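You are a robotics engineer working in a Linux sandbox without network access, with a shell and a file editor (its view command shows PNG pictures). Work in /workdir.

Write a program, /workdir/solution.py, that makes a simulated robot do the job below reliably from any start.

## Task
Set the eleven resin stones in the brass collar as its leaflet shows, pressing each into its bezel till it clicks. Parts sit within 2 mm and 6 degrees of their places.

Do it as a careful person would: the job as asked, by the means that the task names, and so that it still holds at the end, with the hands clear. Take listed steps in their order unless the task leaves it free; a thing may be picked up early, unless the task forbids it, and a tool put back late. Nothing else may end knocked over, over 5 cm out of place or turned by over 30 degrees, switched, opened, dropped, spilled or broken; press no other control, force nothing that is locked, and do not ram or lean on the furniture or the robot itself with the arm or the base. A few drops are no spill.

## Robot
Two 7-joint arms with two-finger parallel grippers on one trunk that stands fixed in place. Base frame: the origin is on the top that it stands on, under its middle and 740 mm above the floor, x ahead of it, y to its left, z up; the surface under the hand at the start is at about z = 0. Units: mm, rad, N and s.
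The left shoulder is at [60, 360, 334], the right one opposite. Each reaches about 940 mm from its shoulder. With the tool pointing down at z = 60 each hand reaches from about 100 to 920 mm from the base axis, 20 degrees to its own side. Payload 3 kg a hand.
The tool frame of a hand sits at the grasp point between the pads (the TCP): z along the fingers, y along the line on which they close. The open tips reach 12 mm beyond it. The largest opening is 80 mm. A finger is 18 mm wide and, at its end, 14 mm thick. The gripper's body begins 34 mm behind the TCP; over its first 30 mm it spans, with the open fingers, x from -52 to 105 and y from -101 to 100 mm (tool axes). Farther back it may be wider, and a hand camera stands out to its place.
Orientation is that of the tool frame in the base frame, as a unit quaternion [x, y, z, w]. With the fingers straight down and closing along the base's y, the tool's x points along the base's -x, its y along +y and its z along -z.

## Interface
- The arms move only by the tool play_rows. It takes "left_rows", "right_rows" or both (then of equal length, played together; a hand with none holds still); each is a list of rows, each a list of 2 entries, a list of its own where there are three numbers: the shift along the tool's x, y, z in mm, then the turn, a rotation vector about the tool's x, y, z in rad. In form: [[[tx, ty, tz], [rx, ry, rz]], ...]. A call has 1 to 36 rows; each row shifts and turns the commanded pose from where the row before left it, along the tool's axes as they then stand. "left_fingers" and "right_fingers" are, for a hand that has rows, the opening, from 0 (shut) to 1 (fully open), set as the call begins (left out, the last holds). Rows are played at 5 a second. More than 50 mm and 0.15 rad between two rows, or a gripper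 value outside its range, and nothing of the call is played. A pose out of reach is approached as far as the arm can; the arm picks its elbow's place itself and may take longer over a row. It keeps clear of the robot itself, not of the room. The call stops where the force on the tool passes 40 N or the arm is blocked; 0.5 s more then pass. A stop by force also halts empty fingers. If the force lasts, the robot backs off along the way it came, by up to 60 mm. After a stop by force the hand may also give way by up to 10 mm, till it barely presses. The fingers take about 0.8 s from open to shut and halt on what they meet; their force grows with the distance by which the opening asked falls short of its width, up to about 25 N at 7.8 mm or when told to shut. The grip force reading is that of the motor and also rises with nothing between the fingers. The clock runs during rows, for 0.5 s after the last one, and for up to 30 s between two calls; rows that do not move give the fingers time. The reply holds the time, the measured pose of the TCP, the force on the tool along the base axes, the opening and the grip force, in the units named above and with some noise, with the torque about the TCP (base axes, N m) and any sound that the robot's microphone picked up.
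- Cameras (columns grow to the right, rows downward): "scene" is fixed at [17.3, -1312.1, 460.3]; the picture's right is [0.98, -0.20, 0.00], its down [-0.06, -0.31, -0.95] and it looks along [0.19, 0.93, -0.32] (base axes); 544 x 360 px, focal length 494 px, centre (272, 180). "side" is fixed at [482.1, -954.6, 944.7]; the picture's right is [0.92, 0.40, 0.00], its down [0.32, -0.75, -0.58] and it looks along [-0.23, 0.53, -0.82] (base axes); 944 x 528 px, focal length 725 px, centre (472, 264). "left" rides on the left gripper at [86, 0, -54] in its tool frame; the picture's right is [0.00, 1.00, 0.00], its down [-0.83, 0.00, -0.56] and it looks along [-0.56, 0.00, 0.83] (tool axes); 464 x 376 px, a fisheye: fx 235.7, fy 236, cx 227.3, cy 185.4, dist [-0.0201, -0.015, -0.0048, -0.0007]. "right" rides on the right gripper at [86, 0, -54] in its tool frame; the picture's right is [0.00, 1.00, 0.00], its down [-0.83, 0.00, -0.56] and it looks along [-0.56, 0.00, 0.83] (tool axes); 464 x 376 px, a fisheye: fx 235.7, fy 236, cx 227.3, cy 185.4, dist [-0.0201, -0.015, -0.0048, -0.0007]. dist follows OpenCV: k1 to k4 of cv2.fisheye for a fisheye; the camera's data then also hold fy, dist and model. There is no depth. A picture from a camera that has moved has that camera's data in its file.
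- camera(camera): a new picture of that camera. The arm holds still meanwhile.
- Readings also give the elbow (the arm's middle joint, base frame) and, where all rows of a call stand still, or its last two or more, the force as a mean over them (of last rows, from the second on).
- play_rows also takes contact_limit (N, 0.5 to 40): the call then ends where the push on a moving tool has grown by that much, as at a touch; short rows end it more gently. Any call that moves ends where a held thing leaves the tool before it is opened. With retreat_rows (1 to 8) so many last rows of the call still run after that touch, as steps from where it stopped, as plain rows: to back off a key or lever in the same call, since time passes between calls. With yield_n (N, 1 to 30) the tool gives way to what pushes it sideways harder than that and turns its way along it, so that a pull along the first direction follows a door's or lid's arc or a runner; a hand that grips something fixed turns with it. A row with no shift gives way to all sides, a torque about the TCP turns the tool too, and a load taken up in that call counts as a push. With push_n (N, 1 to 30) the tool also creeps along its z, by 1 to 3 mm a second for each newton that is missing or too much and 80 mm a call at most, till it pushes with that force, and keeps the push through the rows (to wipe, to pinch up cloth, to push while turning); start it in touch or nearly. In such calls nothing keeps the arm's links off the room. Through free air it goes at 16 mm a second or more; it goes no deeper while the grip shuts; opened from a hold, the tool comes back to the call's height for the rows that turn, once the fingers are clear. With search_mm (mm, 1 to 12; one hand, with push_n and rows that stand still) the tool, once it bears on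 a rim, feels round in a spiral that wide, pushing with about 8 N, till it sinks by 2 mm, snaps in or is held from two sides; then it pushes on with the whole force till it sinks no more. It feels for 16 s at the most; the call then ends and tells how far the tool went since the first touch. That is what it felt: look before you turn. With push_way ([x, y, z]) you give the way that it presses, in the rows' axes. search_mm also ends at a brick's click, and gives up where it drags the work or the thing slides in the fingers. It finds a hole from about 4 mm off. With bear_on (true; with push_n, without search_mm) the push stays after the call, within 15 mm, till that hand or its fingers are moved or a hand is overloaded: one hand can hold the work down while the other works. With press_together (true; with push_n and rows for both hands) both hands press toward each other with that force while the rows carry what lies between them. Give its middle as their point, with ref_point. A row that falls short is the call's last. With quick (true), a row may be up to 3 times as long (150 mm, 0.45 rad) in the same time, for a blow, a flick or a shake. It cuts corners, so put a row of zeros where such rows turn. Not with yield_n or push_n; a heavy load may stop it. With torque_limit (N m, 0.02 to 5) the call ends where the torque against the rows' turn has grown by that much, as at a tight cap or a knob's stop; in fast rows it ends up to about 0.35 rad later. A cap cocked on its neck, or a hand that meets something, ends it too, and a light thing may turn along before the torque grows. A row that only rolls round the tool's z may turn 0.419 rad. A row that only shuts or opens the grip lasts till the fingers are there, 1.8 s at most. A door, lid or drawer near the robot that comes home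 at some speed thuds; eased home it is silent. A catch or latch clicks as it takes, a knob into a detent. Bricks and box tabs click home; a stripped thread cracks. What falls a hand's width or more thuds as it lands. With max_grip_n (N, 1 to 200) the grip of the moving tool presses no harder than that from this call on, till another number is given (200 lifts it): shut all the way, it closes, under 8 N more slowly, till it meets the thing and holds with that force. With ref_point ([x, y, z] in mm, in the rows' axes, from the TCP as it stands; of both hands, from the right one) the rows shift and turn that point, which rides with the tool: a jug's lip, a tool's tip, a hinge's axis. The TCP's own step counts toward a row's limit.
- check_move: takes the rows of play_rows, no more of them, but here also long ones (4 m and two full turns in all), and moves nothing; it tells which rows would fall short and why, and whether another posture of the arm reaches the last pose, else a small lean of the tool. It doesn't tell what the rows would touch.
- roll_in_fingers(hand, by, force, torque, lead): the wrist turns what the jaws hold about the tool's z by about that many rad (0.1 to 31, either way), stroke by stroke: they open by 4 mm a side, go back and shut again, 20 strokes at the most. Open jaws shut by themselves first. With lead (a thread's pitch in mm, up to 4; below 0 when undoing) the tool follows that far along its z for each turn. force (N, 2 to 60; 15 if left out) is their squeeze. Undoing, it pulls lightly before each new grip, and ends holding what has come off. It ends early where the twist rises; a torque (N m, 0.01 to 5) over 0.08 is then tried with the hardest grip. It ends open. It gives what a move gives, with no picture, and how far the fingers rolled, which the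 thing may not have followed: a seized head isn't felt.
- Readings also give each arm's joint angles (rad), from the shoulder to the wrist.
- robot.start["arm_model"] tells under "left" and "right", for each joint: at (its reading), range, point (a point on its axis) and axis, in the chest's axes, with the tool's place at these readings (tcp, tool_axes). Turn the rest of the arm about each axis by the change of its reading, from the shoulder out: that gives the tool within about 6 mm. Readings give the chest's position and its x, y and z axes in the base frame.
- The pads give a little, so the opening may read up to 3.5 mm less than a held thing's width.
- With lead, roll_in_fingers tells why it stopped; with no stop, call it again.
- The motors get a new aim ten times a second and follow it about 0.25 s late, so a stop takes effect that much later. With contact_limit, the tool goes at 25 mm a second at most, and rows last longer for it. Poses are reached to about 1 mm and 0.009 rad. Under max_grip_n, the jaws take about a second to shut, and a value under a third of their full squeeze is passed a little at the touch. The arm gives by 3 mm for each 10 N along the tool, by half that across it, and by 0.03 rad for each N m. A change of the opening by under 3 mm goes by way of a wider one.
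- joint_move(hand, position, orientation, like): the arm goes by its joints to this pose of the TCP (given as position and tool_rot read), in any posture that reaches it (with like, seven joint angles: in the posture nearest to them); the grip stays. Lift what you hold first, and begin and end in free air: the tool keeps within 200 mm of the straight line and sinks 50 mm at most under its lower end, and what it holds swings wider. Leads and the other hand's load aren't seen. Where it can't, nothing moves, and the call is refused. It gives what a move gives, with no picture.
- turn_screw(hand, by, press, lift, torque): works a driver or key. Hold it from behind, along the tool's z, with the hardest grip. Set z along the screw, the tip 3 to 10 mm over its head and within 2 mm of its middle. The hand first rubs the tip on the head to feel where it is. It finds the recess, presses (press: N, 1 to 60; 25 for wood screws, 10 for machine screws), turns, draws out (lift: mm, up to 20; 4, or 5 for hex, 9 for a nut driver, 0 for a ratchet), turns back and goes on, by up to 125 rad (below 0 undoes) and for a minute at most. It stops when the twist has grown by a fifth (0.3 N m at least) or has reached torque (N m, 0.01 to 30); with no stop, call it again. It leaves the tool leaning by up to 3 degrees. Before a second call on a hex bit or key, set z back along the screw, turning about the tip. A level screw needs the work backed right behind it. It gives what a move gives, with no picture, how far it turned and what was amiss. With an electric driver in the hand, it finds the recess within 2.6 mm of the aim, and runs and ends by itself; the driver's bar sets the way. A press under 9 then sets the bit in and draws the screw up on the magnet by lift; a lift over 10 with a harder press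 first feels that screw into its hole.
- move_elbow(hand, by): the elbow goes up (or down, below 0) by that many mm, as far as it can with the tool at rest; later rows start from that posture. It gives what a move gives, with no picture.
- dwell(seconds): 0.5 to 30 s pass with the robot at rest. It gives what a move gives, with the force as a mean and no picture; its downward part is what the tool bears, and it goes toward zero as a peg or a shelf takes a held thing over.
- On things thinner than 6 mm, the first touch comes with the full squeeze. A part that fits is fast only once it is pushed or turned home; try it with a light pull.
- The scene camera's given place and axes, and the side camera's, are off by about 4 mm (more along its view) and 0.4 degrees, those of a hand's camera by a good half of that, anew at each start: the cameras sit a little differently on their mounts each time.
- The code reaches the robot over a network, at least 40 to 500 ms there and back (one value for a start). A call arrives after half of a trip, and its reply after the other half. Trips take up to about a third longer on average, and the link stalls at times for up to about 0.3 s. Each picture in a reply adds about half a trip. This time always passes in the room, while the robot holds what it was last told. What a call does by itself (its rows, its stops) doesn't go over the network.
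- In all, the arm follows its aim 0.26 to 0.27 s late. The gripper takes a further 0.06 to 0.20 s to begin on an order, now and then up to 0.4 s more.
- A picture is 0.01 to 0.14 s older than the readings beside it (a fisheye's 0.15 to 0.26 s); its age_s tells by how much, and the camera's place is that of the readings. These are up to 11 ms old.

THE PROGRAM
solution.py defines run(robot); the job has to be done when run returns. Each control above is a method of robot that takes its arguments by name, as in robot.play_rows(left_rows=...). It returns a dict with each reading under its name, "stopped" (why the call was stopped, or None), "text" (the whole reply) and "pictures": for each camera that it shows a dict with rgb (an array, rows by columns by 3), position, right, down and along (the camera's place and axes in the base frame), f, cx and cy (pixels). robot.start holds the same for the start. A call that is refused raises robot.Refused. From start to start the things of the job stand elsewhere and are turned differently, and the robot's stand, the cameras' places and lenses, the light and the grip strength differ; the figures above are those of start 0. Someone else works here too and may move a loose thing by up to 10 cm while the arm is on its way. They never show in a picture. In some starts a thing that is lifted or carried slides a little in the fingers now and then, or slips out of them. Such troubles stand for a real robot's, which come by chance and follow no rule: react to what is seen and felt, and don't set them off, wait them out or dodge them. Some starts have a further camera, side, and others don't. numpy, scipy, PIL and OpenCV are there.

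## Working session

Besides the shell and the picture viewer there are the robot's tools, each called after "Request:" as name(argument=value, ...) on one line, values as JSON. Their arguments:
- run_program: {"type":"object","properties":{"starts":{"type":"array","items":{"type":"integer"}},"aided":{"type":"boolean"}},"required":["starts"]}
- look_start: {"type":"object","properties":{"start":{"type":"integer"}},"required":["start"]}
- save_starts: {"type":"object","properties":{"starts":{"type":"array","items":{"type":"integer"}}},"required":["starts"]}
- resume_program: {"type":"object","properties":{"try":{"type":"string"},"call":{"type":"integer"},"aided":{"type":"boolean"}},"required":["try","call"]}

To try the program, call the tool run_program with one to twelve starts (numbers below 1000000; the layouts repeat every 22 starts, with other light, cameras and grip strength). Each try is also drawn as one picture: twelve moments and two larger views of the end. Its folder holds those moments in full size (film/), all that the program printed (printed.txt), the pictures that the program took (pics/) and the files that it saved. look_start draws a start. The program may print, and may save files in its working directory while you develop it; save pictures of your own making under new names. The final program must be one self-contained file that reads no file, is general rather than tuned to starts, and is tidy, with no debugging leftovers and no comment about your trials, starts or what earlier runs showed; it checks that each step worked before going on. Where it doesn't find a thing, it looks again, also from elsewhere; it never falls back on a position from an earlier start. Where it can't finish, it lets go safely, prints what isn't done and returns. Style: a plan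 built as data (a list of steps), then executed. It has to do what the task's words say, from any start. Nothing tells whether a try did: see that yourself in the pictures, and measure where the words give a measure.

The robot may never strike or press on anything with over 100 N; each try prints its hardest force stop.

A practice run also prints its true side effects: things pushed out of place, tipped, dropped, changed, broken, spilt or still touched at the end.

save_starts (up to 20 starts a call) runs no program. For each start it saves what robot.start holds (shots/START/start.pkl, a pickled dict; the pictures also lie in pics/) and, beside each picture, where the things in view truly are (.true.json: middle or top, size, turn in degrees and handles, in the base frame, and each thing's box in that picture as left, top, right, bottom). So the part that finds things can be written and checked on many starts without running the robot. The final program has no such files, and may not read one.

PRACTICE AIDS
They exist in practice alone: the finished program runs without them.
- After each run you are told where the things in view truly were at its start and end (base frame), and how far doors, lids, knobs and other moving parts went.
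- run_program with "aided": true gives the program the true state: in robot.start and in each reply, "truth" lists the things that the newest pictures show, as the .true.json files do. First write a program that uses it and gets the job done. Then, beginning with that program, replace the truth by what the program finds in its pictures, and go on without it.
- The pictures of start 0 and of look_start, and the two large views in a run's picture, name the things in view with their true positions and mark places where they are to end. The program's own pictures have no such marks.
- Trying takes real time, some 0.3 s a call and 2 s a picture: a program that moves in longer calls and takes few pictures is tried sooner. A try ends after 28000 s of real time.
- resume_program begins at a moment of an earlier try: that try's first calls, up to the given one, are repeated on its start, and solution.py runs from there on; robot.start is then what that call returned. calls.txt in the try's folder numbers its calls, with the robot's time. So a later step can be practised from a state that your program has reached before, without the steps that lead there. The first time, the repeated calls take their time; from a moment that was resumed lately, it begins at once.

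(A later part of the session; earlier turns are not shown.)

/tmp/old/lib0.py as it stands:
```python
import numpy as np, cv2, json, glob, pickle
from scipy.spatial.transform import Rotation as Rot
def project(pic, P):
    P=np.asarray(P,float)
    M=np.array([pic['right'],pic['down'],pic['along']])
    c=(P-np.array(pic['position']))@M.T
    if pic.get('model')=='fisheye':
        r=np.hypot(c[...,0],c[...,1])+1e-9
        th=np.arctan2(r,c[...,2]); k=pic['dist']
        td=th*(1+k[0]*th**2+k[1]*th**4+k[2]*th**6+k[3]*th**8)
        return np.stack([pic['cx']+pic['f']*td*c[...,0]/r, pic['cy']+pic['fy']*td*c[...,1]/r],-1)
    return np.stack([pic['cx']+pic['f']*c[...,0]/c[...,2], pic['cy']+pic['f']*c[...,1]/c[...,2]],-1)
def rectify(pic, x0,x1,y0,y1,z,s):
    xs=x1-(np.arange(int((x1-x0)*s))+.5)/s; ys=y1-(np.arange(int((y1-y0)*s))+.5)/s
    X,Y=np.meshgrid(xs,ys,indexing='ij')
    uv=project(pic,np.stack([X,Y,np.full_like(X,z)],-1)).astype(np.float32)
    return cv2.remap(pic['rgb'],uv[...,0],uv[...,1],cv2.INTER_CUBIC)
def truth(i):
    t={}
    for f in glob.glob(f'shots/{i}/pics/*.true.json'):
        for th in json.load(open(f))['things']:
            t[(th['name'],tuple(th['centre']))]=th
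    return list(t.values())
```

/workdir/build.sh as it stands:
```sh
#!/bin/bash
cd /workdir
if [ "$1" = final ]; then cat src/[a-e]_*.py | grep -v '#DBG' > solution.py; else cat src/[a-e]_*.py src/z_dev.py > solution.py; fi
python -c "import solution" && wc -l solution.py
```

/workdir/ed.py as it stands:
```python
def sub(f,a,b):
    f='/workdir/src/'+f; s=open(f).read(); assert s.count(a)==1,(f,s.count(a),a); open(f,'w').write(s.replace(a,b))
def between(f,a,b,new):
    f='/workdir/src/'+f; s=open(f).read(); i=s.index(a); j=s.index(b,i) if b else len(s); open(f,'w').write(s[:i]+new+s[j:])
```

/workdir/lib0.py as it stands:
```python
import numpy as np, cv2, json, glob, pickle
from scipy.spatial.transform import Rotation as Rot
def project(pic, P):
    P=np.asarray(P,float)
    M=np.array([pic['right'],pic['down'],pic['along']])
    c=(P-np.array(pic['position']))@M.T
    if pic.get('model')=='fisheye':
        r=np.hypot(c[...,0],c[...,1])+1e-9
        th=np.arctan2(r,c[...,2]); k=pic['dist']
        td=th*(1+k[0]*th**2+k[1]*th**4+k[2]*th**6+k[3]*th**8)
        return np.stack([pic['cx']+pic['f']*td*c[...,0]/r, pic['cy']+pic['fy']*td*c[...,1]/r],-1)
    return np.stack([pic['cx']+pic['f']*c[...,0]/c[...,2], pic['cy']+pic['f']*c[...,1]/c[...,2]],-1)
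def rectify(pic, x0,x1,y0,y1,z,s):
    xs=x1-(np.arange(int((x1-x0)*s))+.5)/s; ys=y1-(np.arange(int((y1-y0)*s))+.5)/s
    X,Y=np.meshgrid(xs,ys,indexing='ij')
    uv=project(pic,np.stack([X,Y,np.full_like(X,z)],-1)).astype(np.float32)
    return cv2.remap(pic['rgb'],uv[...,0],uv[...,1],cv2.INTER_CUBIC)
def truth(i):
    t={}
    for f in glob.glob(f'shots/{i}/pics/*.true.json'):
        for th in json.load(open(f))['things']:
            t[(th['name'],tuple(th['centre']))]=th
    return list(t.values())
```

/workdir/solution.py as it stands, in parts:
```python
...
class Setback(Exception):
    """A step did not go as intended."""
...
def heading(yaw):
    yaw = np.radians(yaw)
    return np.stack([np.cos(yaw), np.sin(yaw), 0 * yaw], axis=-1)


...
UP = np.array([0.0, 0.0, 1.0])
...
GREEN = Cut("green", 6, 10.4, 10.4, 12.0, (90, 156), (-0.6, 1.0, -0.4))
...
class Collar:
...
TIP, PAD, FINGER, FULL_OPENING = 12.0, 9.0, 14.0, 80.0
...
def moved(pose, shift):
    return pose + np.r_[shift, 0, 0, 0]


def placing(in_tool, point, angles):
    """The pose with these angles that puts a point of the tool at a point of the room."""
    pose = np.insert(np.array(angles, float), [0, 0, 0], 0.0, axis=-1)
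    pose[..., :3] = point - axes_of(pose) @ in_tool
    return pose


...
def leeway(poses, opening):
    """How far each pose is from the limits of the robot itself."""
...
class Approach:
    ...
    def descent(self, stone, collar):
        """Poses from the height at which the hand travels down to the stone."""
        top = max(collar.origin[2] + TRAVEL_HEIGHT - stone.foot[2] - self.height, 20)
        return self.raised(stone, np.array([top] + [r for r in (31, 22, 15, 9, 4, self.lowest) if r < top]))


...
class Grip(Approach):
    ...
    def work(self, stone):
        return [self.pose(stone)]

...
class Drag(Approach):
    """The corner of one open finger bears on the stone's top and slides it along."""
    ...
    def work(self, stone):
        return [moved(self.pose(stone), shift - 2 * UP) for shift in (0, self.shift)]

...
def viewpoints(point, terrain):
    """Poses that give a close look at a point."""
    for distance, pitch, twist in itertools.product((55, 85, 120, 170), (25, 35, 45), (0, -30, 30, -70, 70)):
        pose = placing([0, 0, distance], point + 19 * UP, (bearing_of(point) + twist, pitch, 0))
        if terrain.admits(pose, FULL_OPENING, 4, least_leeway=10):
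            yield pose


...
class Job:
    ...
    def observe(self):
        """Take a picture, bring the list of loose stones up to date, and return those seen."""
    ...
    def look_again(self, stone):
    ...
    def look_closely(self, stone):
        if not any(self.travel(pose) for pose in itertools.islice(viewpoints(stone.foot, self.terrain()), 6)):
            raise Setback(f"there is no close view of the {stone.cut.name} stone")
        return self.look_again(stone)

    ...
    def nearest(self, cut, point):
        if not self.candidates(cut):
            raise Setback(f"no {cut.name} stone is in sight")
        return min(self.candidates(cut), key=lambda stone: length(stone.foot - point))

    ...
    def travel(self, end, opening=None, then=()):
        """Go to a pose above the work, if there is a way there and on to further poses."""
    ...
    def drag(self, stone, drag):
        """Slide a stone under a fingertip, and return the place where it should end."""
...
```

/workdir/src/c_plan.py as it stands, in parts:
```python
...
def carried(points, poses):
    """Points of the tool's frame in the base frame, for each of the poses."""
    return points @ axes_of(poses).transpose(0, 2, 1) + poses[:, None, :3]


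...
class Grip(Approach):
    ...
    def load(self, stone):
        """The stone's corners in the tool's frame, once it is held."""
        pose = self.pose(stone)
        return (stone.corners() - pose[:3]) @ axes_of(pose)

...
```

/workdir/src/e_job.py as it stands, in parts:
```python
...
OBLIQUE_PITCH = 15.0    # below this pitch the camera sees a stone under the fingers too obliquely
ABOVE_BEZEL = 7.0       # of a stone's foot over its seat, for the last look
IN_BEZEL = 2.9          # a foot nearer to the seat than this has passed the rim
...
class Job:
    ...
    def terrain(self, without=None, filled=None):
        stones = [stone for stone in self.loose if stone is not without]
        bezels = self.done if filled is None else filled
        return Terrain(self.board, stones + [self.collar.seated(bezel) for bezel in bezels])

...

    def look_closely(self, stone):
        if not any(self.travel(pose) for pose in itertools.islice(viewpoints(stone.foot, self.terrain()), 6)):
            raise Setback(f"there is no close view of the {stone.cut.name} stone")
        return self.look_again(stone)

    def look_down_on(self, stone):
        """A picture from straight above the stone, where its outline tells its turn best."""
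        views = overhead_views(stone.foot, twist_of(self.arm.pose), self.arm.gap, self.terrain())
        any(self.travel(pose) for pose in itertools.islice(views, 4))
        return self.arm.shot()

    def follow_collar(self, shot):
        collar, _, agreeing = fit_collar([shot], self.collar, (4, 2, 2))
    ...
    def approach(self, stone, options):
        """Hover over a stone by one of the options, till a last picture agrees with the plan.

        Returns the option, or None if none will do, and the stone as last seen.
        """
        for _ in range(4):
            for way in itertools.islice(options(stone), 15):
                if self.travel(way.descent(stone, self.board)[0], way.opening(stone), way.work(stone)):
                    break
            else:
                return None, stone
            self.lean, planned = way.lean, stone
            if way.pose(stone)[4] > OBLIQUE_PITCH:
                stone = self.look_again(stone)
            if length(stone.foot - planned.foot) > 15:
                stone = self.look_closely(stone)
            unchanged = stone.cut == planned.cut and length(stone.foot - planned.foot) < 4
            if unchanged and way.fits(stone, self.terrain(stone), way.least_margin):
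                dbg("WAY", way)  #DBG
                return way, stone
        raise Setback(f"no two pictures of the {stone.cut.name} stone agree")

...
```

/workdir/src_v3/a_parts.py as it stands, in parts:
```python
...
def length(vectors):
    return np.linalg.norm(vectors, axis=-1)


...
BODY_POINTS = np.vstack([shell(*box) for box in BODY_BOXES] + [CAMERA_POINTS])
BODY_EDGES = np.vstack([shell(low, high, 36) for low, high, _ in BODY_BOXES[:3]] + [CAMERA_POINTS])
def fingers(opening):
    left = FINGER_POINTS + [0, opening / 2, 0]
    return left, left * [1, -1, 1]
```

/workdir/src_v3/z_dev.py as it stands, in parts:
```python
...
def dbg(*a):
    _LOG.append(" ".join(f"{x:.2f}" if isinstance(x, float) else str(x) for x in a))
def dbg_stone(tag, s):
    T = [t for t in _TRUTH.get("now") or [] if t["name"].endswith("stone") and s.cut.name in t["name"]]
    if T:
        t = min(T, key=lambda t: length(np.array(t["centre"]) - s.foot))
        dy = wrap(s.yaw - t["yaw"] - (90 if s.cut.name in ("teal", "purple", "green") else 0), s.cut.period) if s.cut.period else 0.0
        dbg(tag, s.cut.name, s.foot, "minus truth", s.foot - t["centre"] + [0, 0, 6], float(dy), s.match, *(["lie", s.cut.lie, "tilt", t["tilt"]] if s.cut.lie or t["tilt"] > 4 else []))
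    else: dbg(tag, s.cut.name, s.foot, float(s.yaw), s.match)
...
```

```bash
cd /workdir; ./build.sh >/dev/null; cat tp.py | head -20; cat > pr2.py <<'E'
from tp import *
import re
D=pickle.load(open('runs/054_start410/probe.pkl','rb')); C=np.array([66,-354.])
R=[]
for b,side,h,tw,p,ro,P,l in D:
    if not l: k,short=len(P)+2,0
    else:
        k=int(re.search(r'row (\d+)',l[0]).group(1)); short=float(re.search(r'short by ([\d.]+)',l[0]).group(1))
    i=k-2
    if i<1 or 'meet' not in (l[0] if l else 'meet'): continue
    r=110-i; pose=P[min(i,len(P)-1)][None]
    f=length(carried(np.vstack(fingers(80)),pose)[0,:,:2]-C).min(); bd=length(carried(BODY_EDGES,pose)[0,:,:2]-C).min()
    low=carried(BODY_POINTS,pose)[0,:,2].min()-h; other=carried(np.vstack(fingers(80)),pose)[0,:,2].min()-h
    R.append((b,side,h,tw*side,p,ro*side,r,short,f,bd,low,other))
R=np.array(R); pickle.dump(R,open('v/guard.pkl','wb'))
np.set_printoptions(precision=1,suppress=True,linewidth=200)
print(len(R),len(D), np.percentile(R[:,7],[5,25,50,75,95]))
for b in sorted(set(R[:,0])):
    S=R[(R[:,0]==b)&(R[:,10]>-9)&(R[:,11]>-1)]; S=S[np.argsort(S[:,6]+0.0-1.0*(S[:,2]-11))][:6]; print(S)
E
python pr2.py
```

```text
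import pickle,glob,time,sys,collections
from lib0 import truth
exec(open('src/a_parts.py').read()+open('src/b_vision.py').read()+open('src/c_plan.py').read())
np.set_printoptions(suppress=True,linewidth=200)
def layout(i):
    S={}
    for t in truth(i):
        if t['name'].endswith('stone'):
            cut=[c for c in CUTS if c.name in t['name']][0]
            S[tuple(t['centre'])]=Stone(cut,np.r_[t['centre'][:2],0],t['yaw']+(90 if cut.name in('teal','purple','green') else 0))
    return Collar(np.array([301,-190 if i in(3,4,18,19,20) else -390,0.]),0),list(S.values())
def sg(g,s): p=g.pose(s); return f"a{twist_of(p):.0f}p{p[4]:.0f}"+(f"r{p[5]:.0f}" if abs(p[5])>.1 else '')
if __name__=='__main__':
  for i in ([int(a) for a in sys.argv[1:]] or range(22)):
    c,S=layout(i); out=[]; t0=time.time(); hub=np.array([330,c.origin[1],100,0,25,0.])
    for s in sorted(S,key=lambda s:CUTS.index(s.cut)):
        k=[n for n,b in enumerate(BEZELS) if b.cut is s.cut][-1]; tgt=c.seated(BEZELS[k]); txt=''; others=[q for q in S if q is not s]
        TF=Terrain(c,others+[c.seated(q) for q in BEZELS[:k]]); T=Terrain(c,others); name=f"{s.cut.name[:2]}({s.foot[0]:.0f},{s.foot[1]:.0f})"
        for hop in range(5):
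            g=next(direct_grips(s,tgt,TF,(4,2)),None)
830 880 [3. 3. 3. 4. 4.]
[[-70.    1.    9.2   5.7  58.4  -2.3  87.    3.   77.5  94.9  -4.2  -0. ]
 [-70.   -1.    8.8  13.3  57.5  -0.3  87.    3.   77.6 100.3  -4.4  -0. ]
 [-70.    1.    9.7  13.7  57.4  -2.5  88.    4.   78.4  98.5  -2.9  -0. ]
 [-70.   -1.    8.5  35.9  59.7  -3.3  87.    4.   79.2  95.5  -5.2   0. ]
 [-70.    1.   11.2   2.   58.   -0.7  90.    4.   80.5  96.1  -4.7   0. ]
 [-70.   -1.   10.1   3.   61.5  -2.2  89.    4.   80.4 101.4  -8.3   0. ]]
[[-40.   -1.    8.1  18.2  56.7  -5.   87.    4.   77.2  95.5  -0.2   0. ]
 [-40.    1.    8.4  19.1  60.7  -2.1  88.    4.   79.5 107.4  -7.2   0. ]
 [-40.   -1.    9.3  39.8  60.9  -1.4  89.    4.   82.2  94.9  -7.9   0. ]
 [-40.   -1.    8.2  21.4  56.1  -4.7  88.    4.   78.2  97.6   0.3   0. ]
 [-40.   -1.   11.1  38.8  58.4   0.4  91.    4.   83.9  95.5  -6.3  -0.8]
 [-40.   -1.    9.8  -4.1  58.3  -0.5  90.    3.   80.3  92.9  -5.2   0. ]]
[[  0.    1.    9.   25.6  61.4  -1.3  85.    3.   77.1 103.8  -8.6  -0. ]
 [  0.   -1.    8.8   9.3  59.   -5.3  85.    4.   75.6  93.1  -3.    0. ]
 [  0.    1.    8.5   4.9  57.3   0.3  85.    4.   75.3  93.3  -4.6  -0.5]
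 [  0.   -1.    9.1  32.7  61.1  -3.9  86.    3.   78.2  98.7  -6.6   0. ]
 [  0.   -1.   13.   48.4  58.7  -0.4  91.    4.   85.   87.1  -5.9   0. ]
 [  0.    1.    9.9   1.6  59.2   0.3  88.    3.   78.8  97.4  -7.1  -0.6]]
[[ 33.    1.    8.3  13.2  57.7  -4.4  87.    4.   77.4  95.4  -1.9  -0. ]
 [ 33.    1.    8.2   7.   59.1  -0.4  87.    3.   77.8  99.   -6.3   0. ]
 [ 33.    1.   10.2   5.   57.5  -0.9  89.    4.   79.3  96.1  -3.9   0. ]
 [ 33.    1.    9.   20.   58.5  -1.9  88.    4.   79.  104.5  -4.6   0. ]
 [ 33.   -1.    8.5  19.4  61.3  -2.6  88.    3.   79.6 107.9  -7.6  -0. ]
 [ 33.   -1.   10.4  19.1  55.5  -2.6  90.    4.   80.2 100.1  -0.3   0. ]]
[[ 65.    1.    8.9   7.4  61.7  -5.   88.    4.   79.4 100.5  -6.7   0. ]
 [ 65.    1.    9.5  10.6  57.1  -0.   89.    4.   79.4 100.1  -4.    0. ]
 [ 65.    1.    9.4  10.8  56.7  -1.6  89.    4.   79.2  97.5  -2.5   0. ]
 [ 65.   -1.   10.3  28.3  60.8  -0.1  90.    4.   82.4 105.3  -8.7   0. ]
 [ 65.    1.    9.   14.7  58.1  -5.8  89.    3.   79.4  97.2  -1.5  -0. ]
 [ 65.    1.    9.9  12.7  61.3  -2.1  90.    4.   81.4 107.1  -8.   -0. ]]
[[ 90.   -1.   10.3   7.3  58.1  -1.2  90.    4.   80.5  99.4  -4.6  -0. ]
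 [ 90.    1.   10.2  12.7  60.   -4.5  90.    4.   81.  102.2  -4.8   0. ]
 [ 90.    1.   11.1  11.3  56.7  -1.7  91.    4.   81.2  99.6  -2.4   0. ]
 [ 90.   -1.   10.   15.1  57.1  -1.8  90.    4.   80.5 101.5  -2.9   0. ]
 [ 90.   -1.    8.6  26.2  54.3  -2.   89.    4.   79.5 100.7   0.8  -0. ]
 [ 90.    1.    9.5  17.5  56.    0.   90.    3.   80.4 103.6  -2.6  -0. ]]
```

```bash
cd /workdir; sed -n 100,110p runs/053_start410/calls.txt | cut -c1-200; grep -n "SETBACK" runs/049_start359/printed.txt runs/050_start359/log.txt | head; ls runs/049_start359 runs/050_start359; cat exp5.py | head -40; python - <<'E'
import pickle,numpy as np
from scipy.optimize import least_squares
R=pickle.load(open('v/guard.pkl','rb'))
np.set_printoptions(precision=2,suppress=True,linewidth=200)
# b,side,h,tw,p,ro,r,short,f,bd,low,other
S=R[R[:,9]>99]
print(len(S))
X=np.c_[np.ones(len(S)),S[:,2]-11,S[:,3]-15,np.abs(S[:,3]-15),S[:,4]-57,S[:,5],np.cos(np.radians(S[:,0])),np.sin(np.radians(S[:,0]))]
for y,n in ((S[:,6]+S[:,7],'r'),(S[:,8]+S[:,7],'f')):
    c=np.linalg.lstsq(X,y,rcond=None)[0]; print(n,c,np.std(y-X@c))
for b in sorted(set(S[:,0])):
    m=S[:,0]==b; y=(S[:,6]+S[:,7])[m]; c=np.linalg.lstsq(X[m,:6],y,rcond=None)[0]; print(b,m.sum(),c,np.std(y-X[m,:6]@c))
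T=R[R[:,9]<97]
for b in sorted(set(S[:,0])):
    m=T[:,0]==b; print(b,m.sum(),np.percentile((T[:,9]+T[:,7])[m],[0,10,50,90]))
E
```

```text
100 178.2 s camera
101 179.7 s check_move
102 184.0 s play_rows
103 184.9 s play_rows
104 185.0 s camera
105 189.9 s play_rows
106 190.3 s check_move
107 196.9 s play_rows
108 197.8 s play_rows
109 198.0 s camera
110 199.0 s check_move
runs/049_start359:
calls.txt
film
film.png
pics
printed.txt
solution.py

runs/050_start359:
calls.txt
film
film.png
log.txt
pics
pics.pkl
printed.txt
probe.pkl
solution.py

def run(robot):
    job = Job(robot); arm = job.arm
    job.make_room(); job.find_collar()
    n = bad = 0
    rng = np.random.default_rng(int(abs(robot.start["right_wrist_force"][0]*1000+robot.start["left_position"][0]*10)))
    T = job.terrain()
    def pick(cramped):
        while True:
            b = rng.uniform(35, 65) if cramped else rng.uniform(-60, 20); r = rng.uniform(190, 260) if cramped else rng.uniform(230, 330)
            pose = np.r_[SHOULDER[:2] + r * heading(b)[:2], 68, b + (rng.uniform(55, 90) if cramped else rng.uniform(-95, 30)), rng.choice([25, 30, 35]), 0]
            L = leeway(pose[None], 26)[0]
            if T.admits(pose, 26, 2, least_leeway=2) and (L < 18 if cramped else L > 25): return pose
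    for k in range(22):
        for pose in (pick(False), pick(True)):
            try:
                t0 = _time.process_time(); route = next(T.routes(arm.pose, pose, 26, None), None); dbg("cpu", _time.process_time() - t0)
                if route is None: continue
                P = chain([arm.pose, *route], 10); L = leeway(P, 26)
                dbg("ROUTE", len(route), "leeway", L.min(), "end", L[-1], "span", wrist_spans(P).min(), "at", P[L.argmin()])
                if not job.travel(pose, 26): dbg("NOWAY")
                n += 1
            except (Setback, robot.Refused) as e:
                dbg("SETBACK", e, arm.pose, leeway(arm.pose[None], 26), wrist_spans(arm.pose[None])); bad += 1
    print("tried", n, "bad", bad)
448
r [95.74  1.44 -0.02  0.02 -0.26 -0.14 -0.59  0.5 ] 1.1102743379813205
f [86.25  1.45  0.04  0.04 -0.01 -0.05 -0.59  0.51] 1.1221500334938843
-70.0 59 [94.84  1.44 -0.02  0.01 -0.27 -0.17] 0.9055868571970668
-40.0 53 [96.28  1.37 -0.02 -0.02 -0.25 -0.18] 0.954900224392159
0.0 107 [94.37  1.43 -0.01  0.03 -0.24 -0.14] 1.0287860689128003
33.0 133 [95.67  1.4  -0.03  0.04 -0.3  -0.14] 1.0300995415142515
65.0 56 [96.21  1.45 -0.    0.01 -0.25 -0.13] 0.7931732133840455
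90.0 40 [95.66  1.64 -0.03  0.06 -0.26 -0.18] 0.7980062381426435
-70.0 41 [88.61 91.5  96.3  99.47]
-40.0 49 [87.28 89.84 95.76 99.46]
0.0 89 [89.21 90.58 95.64 98.81]
33.0 73 [89.01 90.83 96.11 99.59]
65.0 43 [89.76 90.7  96.35 98.64]
90.0 14 [95.47 95.94 97.67 98.95]
```

```bash
cd /workdir; cat > exp8.py <<'E'
def run(robot):
    job = Job(robot); arm = job.arm
    job.board = job.collar = Collar(np.array([300., -389.6, 1.4]), 0.0); arm.mount = np.array([-2.74, .30, -4.74, -.14, .36, -.08])
    job.observe()
    stone = job.nearest(GREEN, np.array([102, -273, 0])); dbg_stone("start", stone)
    C = np.array([66., -354., 0]); b = np.degrees(np.arctan2(*(stone.foot - C)[1::-1]))
    for side, tw in ((-1, -15), (1, 15)):
        top = stone.foot + 7.3 * heading(b) + 10.4 * UP
        pose = placing([-PAD, side * 54, TIP], top, (b + tw, 57, 0))
        way = Drag(moved(pose, -stone.foot), 30 * heading(b - 75), 10.4, 1.0)
        dbg("leeway", leeway(pose[None], 80), way.descent(stone, job.board)[0])
        if job.travel(way.descent(stone, job.board)[0], 80, way.work(stone)): break
    else:
        dbg("no way"); return
    job.lean = 1.0
    stone = job.look_again(stone)
    stone = job.drag(stone, way)
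    job.look_closely(stone)
E
cat src/[a-e]_*.py exp8.py src/z_dev.py > solution.py; python -c "import solution"
```

```text
(no output)
```

Request:
resume_program(try="053_start410", call=103, aided=true)

```text
start 410: the program ran to its end; ended at 229 s after 27 calls; force stops 0; side effects: none; picture: runs/055_start410/film.png
truly, at the start (base frame, mm): oval teal stone middle [313.0, -642.0, 6.0], turned -4.0 degrees; square orange stone middle [156.0, -206.0, 6.0], turned -92.0 degrees; square orange stone middle [283.0, -575.0, 6.0], turned -114.0 degrees; oval purple stone middle [352.0, -556.0, 6.0], turned -59.0 degrees; oval purple stone middle [215.0, -177.0, 6.0], turned -135.0 degrees; round red stone middle [221.0, -485.0, 6.0], turned -75.0 degrees; round red stone middle [429.0, -132.0, 6.0], turned -96.0 degrees; round blue stone middle [275.0, -201.0, 6.0], turned -99.0 degrees; round blue stone middle [248.0, -645.0, 6.0], turned -75.0 degrees; six-sided green stone middle [422.0, -194.0, 6.0], turned -101.0 degrees; six-sided green stone middle [178.0, -247.0, 6.0], turned -79.0 degrees; blue thread spool middle [475.0, 90.0, 18.0], turned -90.0 degrees; brass collar middle [358.0, -390.0, 23.0], turned -90.0 degrees; comb bar middle [365.0, -50.0, 10.0], turned -90.0 degrees; warp roller middle [373.0, 10.0, 12.0], turned -90.0 degrees; collar leaflet middle [603.0, -412.0, 133.0], turned -92.0 degrees
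truly, at the end (base frame, mm): oval teal stone middle [313.0, -642.0, 6.0], turned -4.0 degrees; square orange stone middle [156.0, -206.0, 6.0], turned -92.0 degrees; square orange stone middle [283.0, -575.0, 6.0], turned -114.0 degrees; oval purple stone middle [352.0, -556.0, 6.0], turned -59.0 degrees; oval purple stone middle [215.0, -177.0, 6.0], turned -135.0 degrees; round red stone middle [208.0, -473.0, 6.0], turned -75.0 degrees; round red stone middle [413.0, -132.0, 6.0], turned -95.0 degrees; round blue stone middle [275.0, -201.0, 6.0], turned -99.0 degrees; round blue stone middle [248.0, -645.0, 6.0], turned -75.0 degrees; six-sided green stone middle [422.0, -194.0, 6.0], turned -101.0 degrees; six-sided green stone middle [102.0, -275.0, 6.0], turned -78.0 degrees; brass collar middle [358.0, -390.0, 23.0], turned -90.0 degrees; loom cheek middle [206.0, -14.0, 26.0], turned -94.0 degrees; loom cheek middle [264.0, -14.0, 26.0], turned -86.0 degrees; comb bar middle [365.0, -50.0, 10.0], turned -90.0 degrees; warp roller middle [373.0, 10.0, 12.0], turned -90.0 degrees
```

```bash
cd /workdir; cut -c1-260 runs/055_start410/log.txt
```

```text
  #1 rows=1 t184 [ 132.6 -219.3   80.4   63.    44.9   -0.1] F[-0.2  0.3 -0.2] g80.3 q3 0.6 Q[ 0.5  0.   0.6  2.9 -0.   1.   0. ] 
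  #2 picture 0
saw ['gr[ 101.4 -273.2]14/0.92'] of 7
start green [ 101.4 -273.2    1.4] minus truth [-0.6 -0.2  1.4] 1.58 0.92
leeway [-4.9] [ 103.4 -181.1   65.5   51.4   57.     0. ]
  #3 check right hand would fall short: row 7 (row 7: the arm would meet the robot's body; short by 14.0 mm and 0.0 rad; another posture of the arm reaches the last pose)
  #4 check right hand would fall short: row 7 (row 7: the arm would meet the robot's body; short by 14.0 mm and 0.0 rad; another posture of the arm reaches the last pose)
  #5 check right hand would fall short: row 7 (row 7: the arm would meet the robot's body; short by 14.0 mm and 0.0 rad; another posture of the arm reaches the last pose)
UNWIND [0.543, 0.009, 0.552, 2.934, -0.009, 0.983, 0.005]
  #7 rows=23 t191 [ 385.2 -300.   299.7   10.6   25.2   -0.1] F[-0.2 -0.6  0.4] g80.3 q3 0.1 Q[ 0.1 -0.3  0.1  2.5  0.   1.4 -0. ] 
  #8  t192 [ 385.2 -300.2  300.     0.2   25.    -0.2] F[ 0.2  0.4 -0.2] g80.3 q3 0.0 Q[ 0.1 -0.4  0.   2.5  0.1  1.4  0.1] 
  #10 rows=25 fingers=1.0 t198 [ 103.1 -179.6   66.2   51.2   56.9    0.1] F[-0.2 -0.  -0.2] g80.3 q3 0.5 Q[0.6 0.3 0.5 2.7 0.1 1.1 0.2] 
  #11 rows=1 t199 [ 103.1 -179.7   66.2   51.2   56.9    0.1] F[0.1 0.1 0.1] g80.3 q3 0.5 Q[0.6 0.3 0.5 2.7 0.1 1.1 0.2] 
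  #12 picture 1
saw ['gr[ 102.2 -271.8]7/0.60'] of 8
look green [ 102.2 -271.8    1.4] minus truth [0.2 1.2 1.4] -5.24 0.60
  #13 rows=6 t202 [  77.9 -212.6   38.2   51.2   56.9    0.1] F[ 0.   0.4 -0.1] g80.3 q3 0.5 Q[0.6 0.4 0.5 2.8 0.1 1.  0.2] 
  #14 rows=19 contact_limit=3 t207 [  71.5 -220.2   33.5   51.6   56.9    0.1] F[0.5 0.3 0.2] g80.3 q3 0.5 Q[0.6 0.4 0.5 2.8 0.1 0.9 0.2] 
  #15 rows=2 t208 [  71.5 -220.2   33.5   51.6   56.9    0.1] F[-1.4  0.4 -1. ] g80.3 q3 0.5 Q[0.6 0.4 0.5 2.8 0.1 0.9 0.2] right hand out of reach, approached as far as the arm can: row 1 (row 1: the arm would meet the robot's body; short by 10.0 mm and 0.0 r
  #16 rows=2 t208 [  71.5 -220.2   33.5   51.6   56.9    0.1] F[-0.4 -0.3 -0.2] g80.3 q3 0.5 Q[0.6 0.4 0.5 2.8 0.1 0.9 0.2] right hand out of reach, approached as far as the arm can: row 1 (row 1: the arm would meet the robot's body; short by 10.0 mm and 0.0 r
  #17 rows=2 t209 [  71.5 -220.2   33.5   51.6   56.9    0.1] F[0.3 0.9 0.1] g80.3 q3 0.5 Q[0.6 0.4 0.5 2.8 0.1 0.9 0.2] right hand out of reach, approached as far as the arm can: row 1 (row 1: the arm would meet the robot's body; short by 10.0 mm and 0.0 rad)
  #18 rows=2 t210 [  71.5 -220.2   33.5   51.6   56.9    0.1] F[ 0.6  1.6 -1.1] g80.3 q3 0.5 Q[0.6 0.4 0.5 2.8 0.1 0.9 0.2] right hand out of reach, approached as far as the arm can: row 1 (row 1: the arm would meet the robot's body; short by 10.0 mm and 0.0 r
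  #19 rows=34 contact_limit=2 t218 [  67.8 -225.6   22.7   51.2   56.9    0.1] F[ 0.1 -0.2 -0.1] g80.3 q3 0.4 Q[0.7 0.4 0.4 2.8 0.1 0.9 0.2] 
  #20 rows=16 contact_limit=2 t219 [  67.9 -226.3   22.3   51.2   56.9    0. ] F[ 0.1  0.  -0.3] g80.3 q3 0.4 Q[0.7 0.4 0.4 2.8 0.  0.9 0.2] stopped in row 3 (right hand): the force on the tool changed by as much as was asked; the commanded pose now lies on th
  #21 rows=4 push_n=6.0 t220 [  68.  -225.7   21.5   51.1   57.2   -0.5] F[-0.5  0.7  4. ] g80.2 q3 0.4 Q[0.7 0.4 0.4 2.8 0.  0.9 0.2] 
  #22 rows=8 push_n=6.0 t223 [  76.5 -227.3   18.4   51.5   56.4    0. ] F[-5.1  1.3  6.6] g80.3 q3 0.4 Q[0.7 0.4 0.4 2.8 0.  0.9 0.2] 
  #23 rows=9 t225 [ 122.1 -171.7   64.5   51.2   57.    -0.1] F[ 0.   0.6 -0.3] g80.3 q3 0.4 Q[0.6 0.3 0.4 2.7 0.  1.2 0.2] 
  #25 rows=8 t228 [ 171.9 -230.3   80.    49.5   45.     0. ] F[ 0.3 -0.4  0.1] g80.3 q3 0.3 Q[ 0.5  0.   0.3  2.9 -0.   1.   0. ] 
  #26 rows=1 t229 [ 171.8 -230.3   80.    49.5   45.     0. ] F[-0.2 -0.2 -0.1] g80.3 q3 0.3 Q[ 0.5  0.   0.3  2.9 -0.   1.   0. ] 
  #27 picture 2
saw ['gr[ 101.7 -274.2]13/0.79'] of 8
look green [ 101.7 -274.2    1.4] minus truth [-0.3  0.8  1.4] 1.25 0.79
real time 23
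```

```bash
cd /workdir; ./build.sh; n=$(grep -n "SETBACK" runs/053_start418/log.txt | head -1 | cut -d: -f1); sed -n "$((n-22)),$((n+3))p" runs/053_start418/log.txt | cut -c1-230 | sed 's/ q3 .*\]//'; echo ...; sed -n "$((n+14)),$((n+60))p" runs/053_start418/log.txt | grep -v "^  #" | cut -c1-230; cat runs/053_start*/printed.txt | sort | uniq -c
```

```text
1763 solution.py
  #65 rows=9 t99 [ 358.6 -103.3   71.    40.6   24.9    0.2] F[ 0.2  0.3 -0.2] g79.6 
  #66 rows=1 t100 [ 358.6 -103.5   71.    40.6   24.9    0.2] F[0.1 0.  0.1] g79.6 
  #67 picture 12
saw ['pu[ 342.2 -116.8]117/0.98', 'gr[ 359.8 -250.2]38/0.96', 're[ 406.4 -197.8]-1/0.90', 'bl[ 278.8 -235.7]8/0.90'] of 12
look purple [ 342.2 -116.8    1.4] 117.28 0.98
===== lay out the red stones 0
  #69 rows=24 t107 [ 224.2 -453.6   65.4  -29.5   35.    -0.2] F[-0.6 -0.6 -0.1] g79.6 
  #70 rows=1 t108 [ 224.3 -453.5   65.4  -29.5   35.    -0.2] F[ 0.1 -0.3 -0.1] g79.6 
  #71 picture 13
saw ['re[ 196.8 -438. ]-3/1.00', 'or[ 168.4 -542.3]28/0.79'] of 12
look red [ 196.8 -438.     1.4] -1.06 1.00
===== lay out the blue stones 0
===== lay out the green stones 0
  #73 rows=18 t115 [ 383.2 -242.3   70.4   20.    24.7    0. ] F[0.  0.1 0. ] g79.6 
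  #74 rows=1 t116 [ 383.2 -242.4   70.4   20.    24.7    0. ] F[ 0.1 -0.3 -0.1] g79.6 
  #75 picture 14
saw ['bl[ 277.6 -237.8]3/1.00', 'gr[ 343.5 -152.5]37/0.71'] of 12
look green [ 407.8 -163.8    1.4] -135.32 0.67
  #77 rows=16 fingers=0.4 t123 [ 408.4 -164.9   65.7  -45.4   -9.8    0. ] F[-0.1 -0.1 -0. ] g32.1 
WAY Grip(turn=90.0, pitch=-10, lean=0.0, play=4.0, height=3.0, lowest=0.0, least_margin=2)
  #78 rows=2 t124 [ 408.9 -164.    31.5  -45.5   -9.8    0. ] F[-0.2  0.4  0.6] g32.1 
  #79 rows=8 contact_limit=5 t126 [ 408.8 -164.6   21.4  -45.5   -9.9    0.1] F[-0.2 -0.3  0.3] g32.1 stopped in row 7 (right hand): the force on the tool changed by as much as was ask
SETBACK the fingers met something beside the green stone
  #80 rows=4 fingers=0.45 t127 [ 408.9 -165.    21.7  -45.4  -10.3   -0. ] F[-0.3 -0.2 -0.2] g36.1 
  #81 rows=5 t129 [ 408.5 -165.    64.9  -45.4  -10.3   -0. ] F[-0.4  0.5  0.1] g36.1 
  #83 rows=16 t133 [ 365.7 -558.9  207.5    0.1   25.2   -0.1] F[-0.5 -0.8  0.5] g36.1 
...
saw ['pu[ 341.9 -117.5]113/1.00', 're[ 405.6 -197.6]-5/1.00', 'bl[ 277.5 -238.6]-1/1.00', 'gr[ 403.5 -156.5]21/1.00', 'gr[ 343.3 -153.2]39/1.00', 'or[ 207.8 -280.4]14/0.88'] of 11
===== lay out the green stones 1
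saw ['re[ 406.  -197.3]3/1.00', 'gr[ 343.6 -152.1]38/1.00', 'gr[ 404.  -155.9]21/0.94', 'pu[ 341.8 -116.7]116/0.83'] of 11
look green [ 404.  -155.9    1.4] 20.62 0.94
WAY Grip(turn=np.float64(30.0), pitch=20, lean=1.0, play=4.0, height=3.0, lowest=0.0, least_margin=2)
saw ['or[ 170.9 -540.6]29/0.60'] of 10
saw ['gr[ 278.8 -554.4]48/1.00', 'te[ 160.1 -588.8]33/0.94', 'or[ 168.8 -541.3]27/0.65'] of 11
look green [ 278.8 -554.4    1.4] -72.39 1.00
===== set the middle teal stone 0
saw ['te[ 160.2 -588.8]35/0.96', 'or[ 167.9 -542.5]28/0.92', 'gr[ 276.8 -555.3]49/0.83'] of 11
look teal [ 160.2 -588.8    1.4] 34.95 0.96
WAY Grip(turn=np.float64(-180.0), pitch=25, lean=1.0, play=4.0, height=3.8, lowest=0.0, least_margin=2)
above teal [ 160.2 -588.8    1.4] 34.40 0.96
     11 All eleven stones are set.
      1 Not done: set the right green stone; check the collar
      1 lay out the green stones: stopped in row 24 (right hand): the held thing left the tool; the commanded pose is now the measured one
      1 lay out the green stones: the fingers met something beside the green stone
      4 lay out the green stones: the green stone lies out of the hand's reach
      1 lay out the orange stones: stopped in row 7 (right hand): the held thing left the tool; the commanded pose is now the measured one
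      1 set the left orange stone: stopped in row 11 (right hand): the held thing left the tool; the commanded pose is now the measured one
      1 set the middle teal stone: the middle teal stone went in askew
      7 set the right green stone: the green stone lies out of the hand's reach
      1 set the right orange stone: stopped in row 11 (right hand): the held thing left the tool; the commanded pose is now the measured one
      1 set the right purple stone: stopped in row 11 (right hand): the held thing left the tool; the commanded pose is now the measured one
```

```bash
cd /workdir; python - <<'E'
from ed import *
between_ok=True
s=open('src/e_job.py').read()
old=s[s.index("    def look_closely(self, stone):"):s.index("    def look_down_on(self, stone):")]
new='''    def look_closely(self, stone):
        """Look at a stone from close by, and once more if it has moved."""
        for _ in range(2):
            views = itertools.islice(viewpoints(stone.foot, self.terrain()), 6)
            if not any(self.travel(pose) for pose in views):
                raise Setback(f"there is no close view of the {stone.cut.name} stone")
            expected, stone = stone, self.look_again(stone)
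            if length(stone.foot - expected.foot) < STRAYED:
                break
        return stone

'''
s=s.replace(old,new)
s=s.replace("            if length(stone.foot - planned.foot) > 15:","            if length(stone.foot - planned.foot) > STRAYED:")
s=s.replace("ABOVE_BEZEL = 7.0 ","STRAYED = 15.0          # a stone found this far from its last place gets a closer look\nABOVE_BEZEL = 7.0 ")
open('src/e_job.py','w').write(s)
E
./build.sh final; awk 'length>110{print FNR}' solution.py; grep -n "dbg\|DBG\|open(" solution.py; python -m pyflakes solution.py 2>&1 | head; python - <<'E'
import ast,re,collections
src=open('/workdir/solution.py').read(); t=ast.parse(src)
names=set()
for n in ast.walk(t):
    if isinstance(n,(ast.FunctionDef,ast.ClassDef)): names.add(n.name)
for n in t.body:
    if isinstance(n,ast.Assign):
        for x in ast.walk(n.targets[0]):
            if isinstance(x,ast.Name): names.add(x.id)
    if isinstance(n,(ast.Import,ast.ImportFrom)): names|={a.asname or a.name for a in n.names}
print([k for k in names if len(re.findall(r'\b'+k+r'\b',src))<2])
E
cp solution.py final_v3.py
```

```text
1704 solution.py
python3.13: No module named pyflakes
['__str__', 'run']
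```

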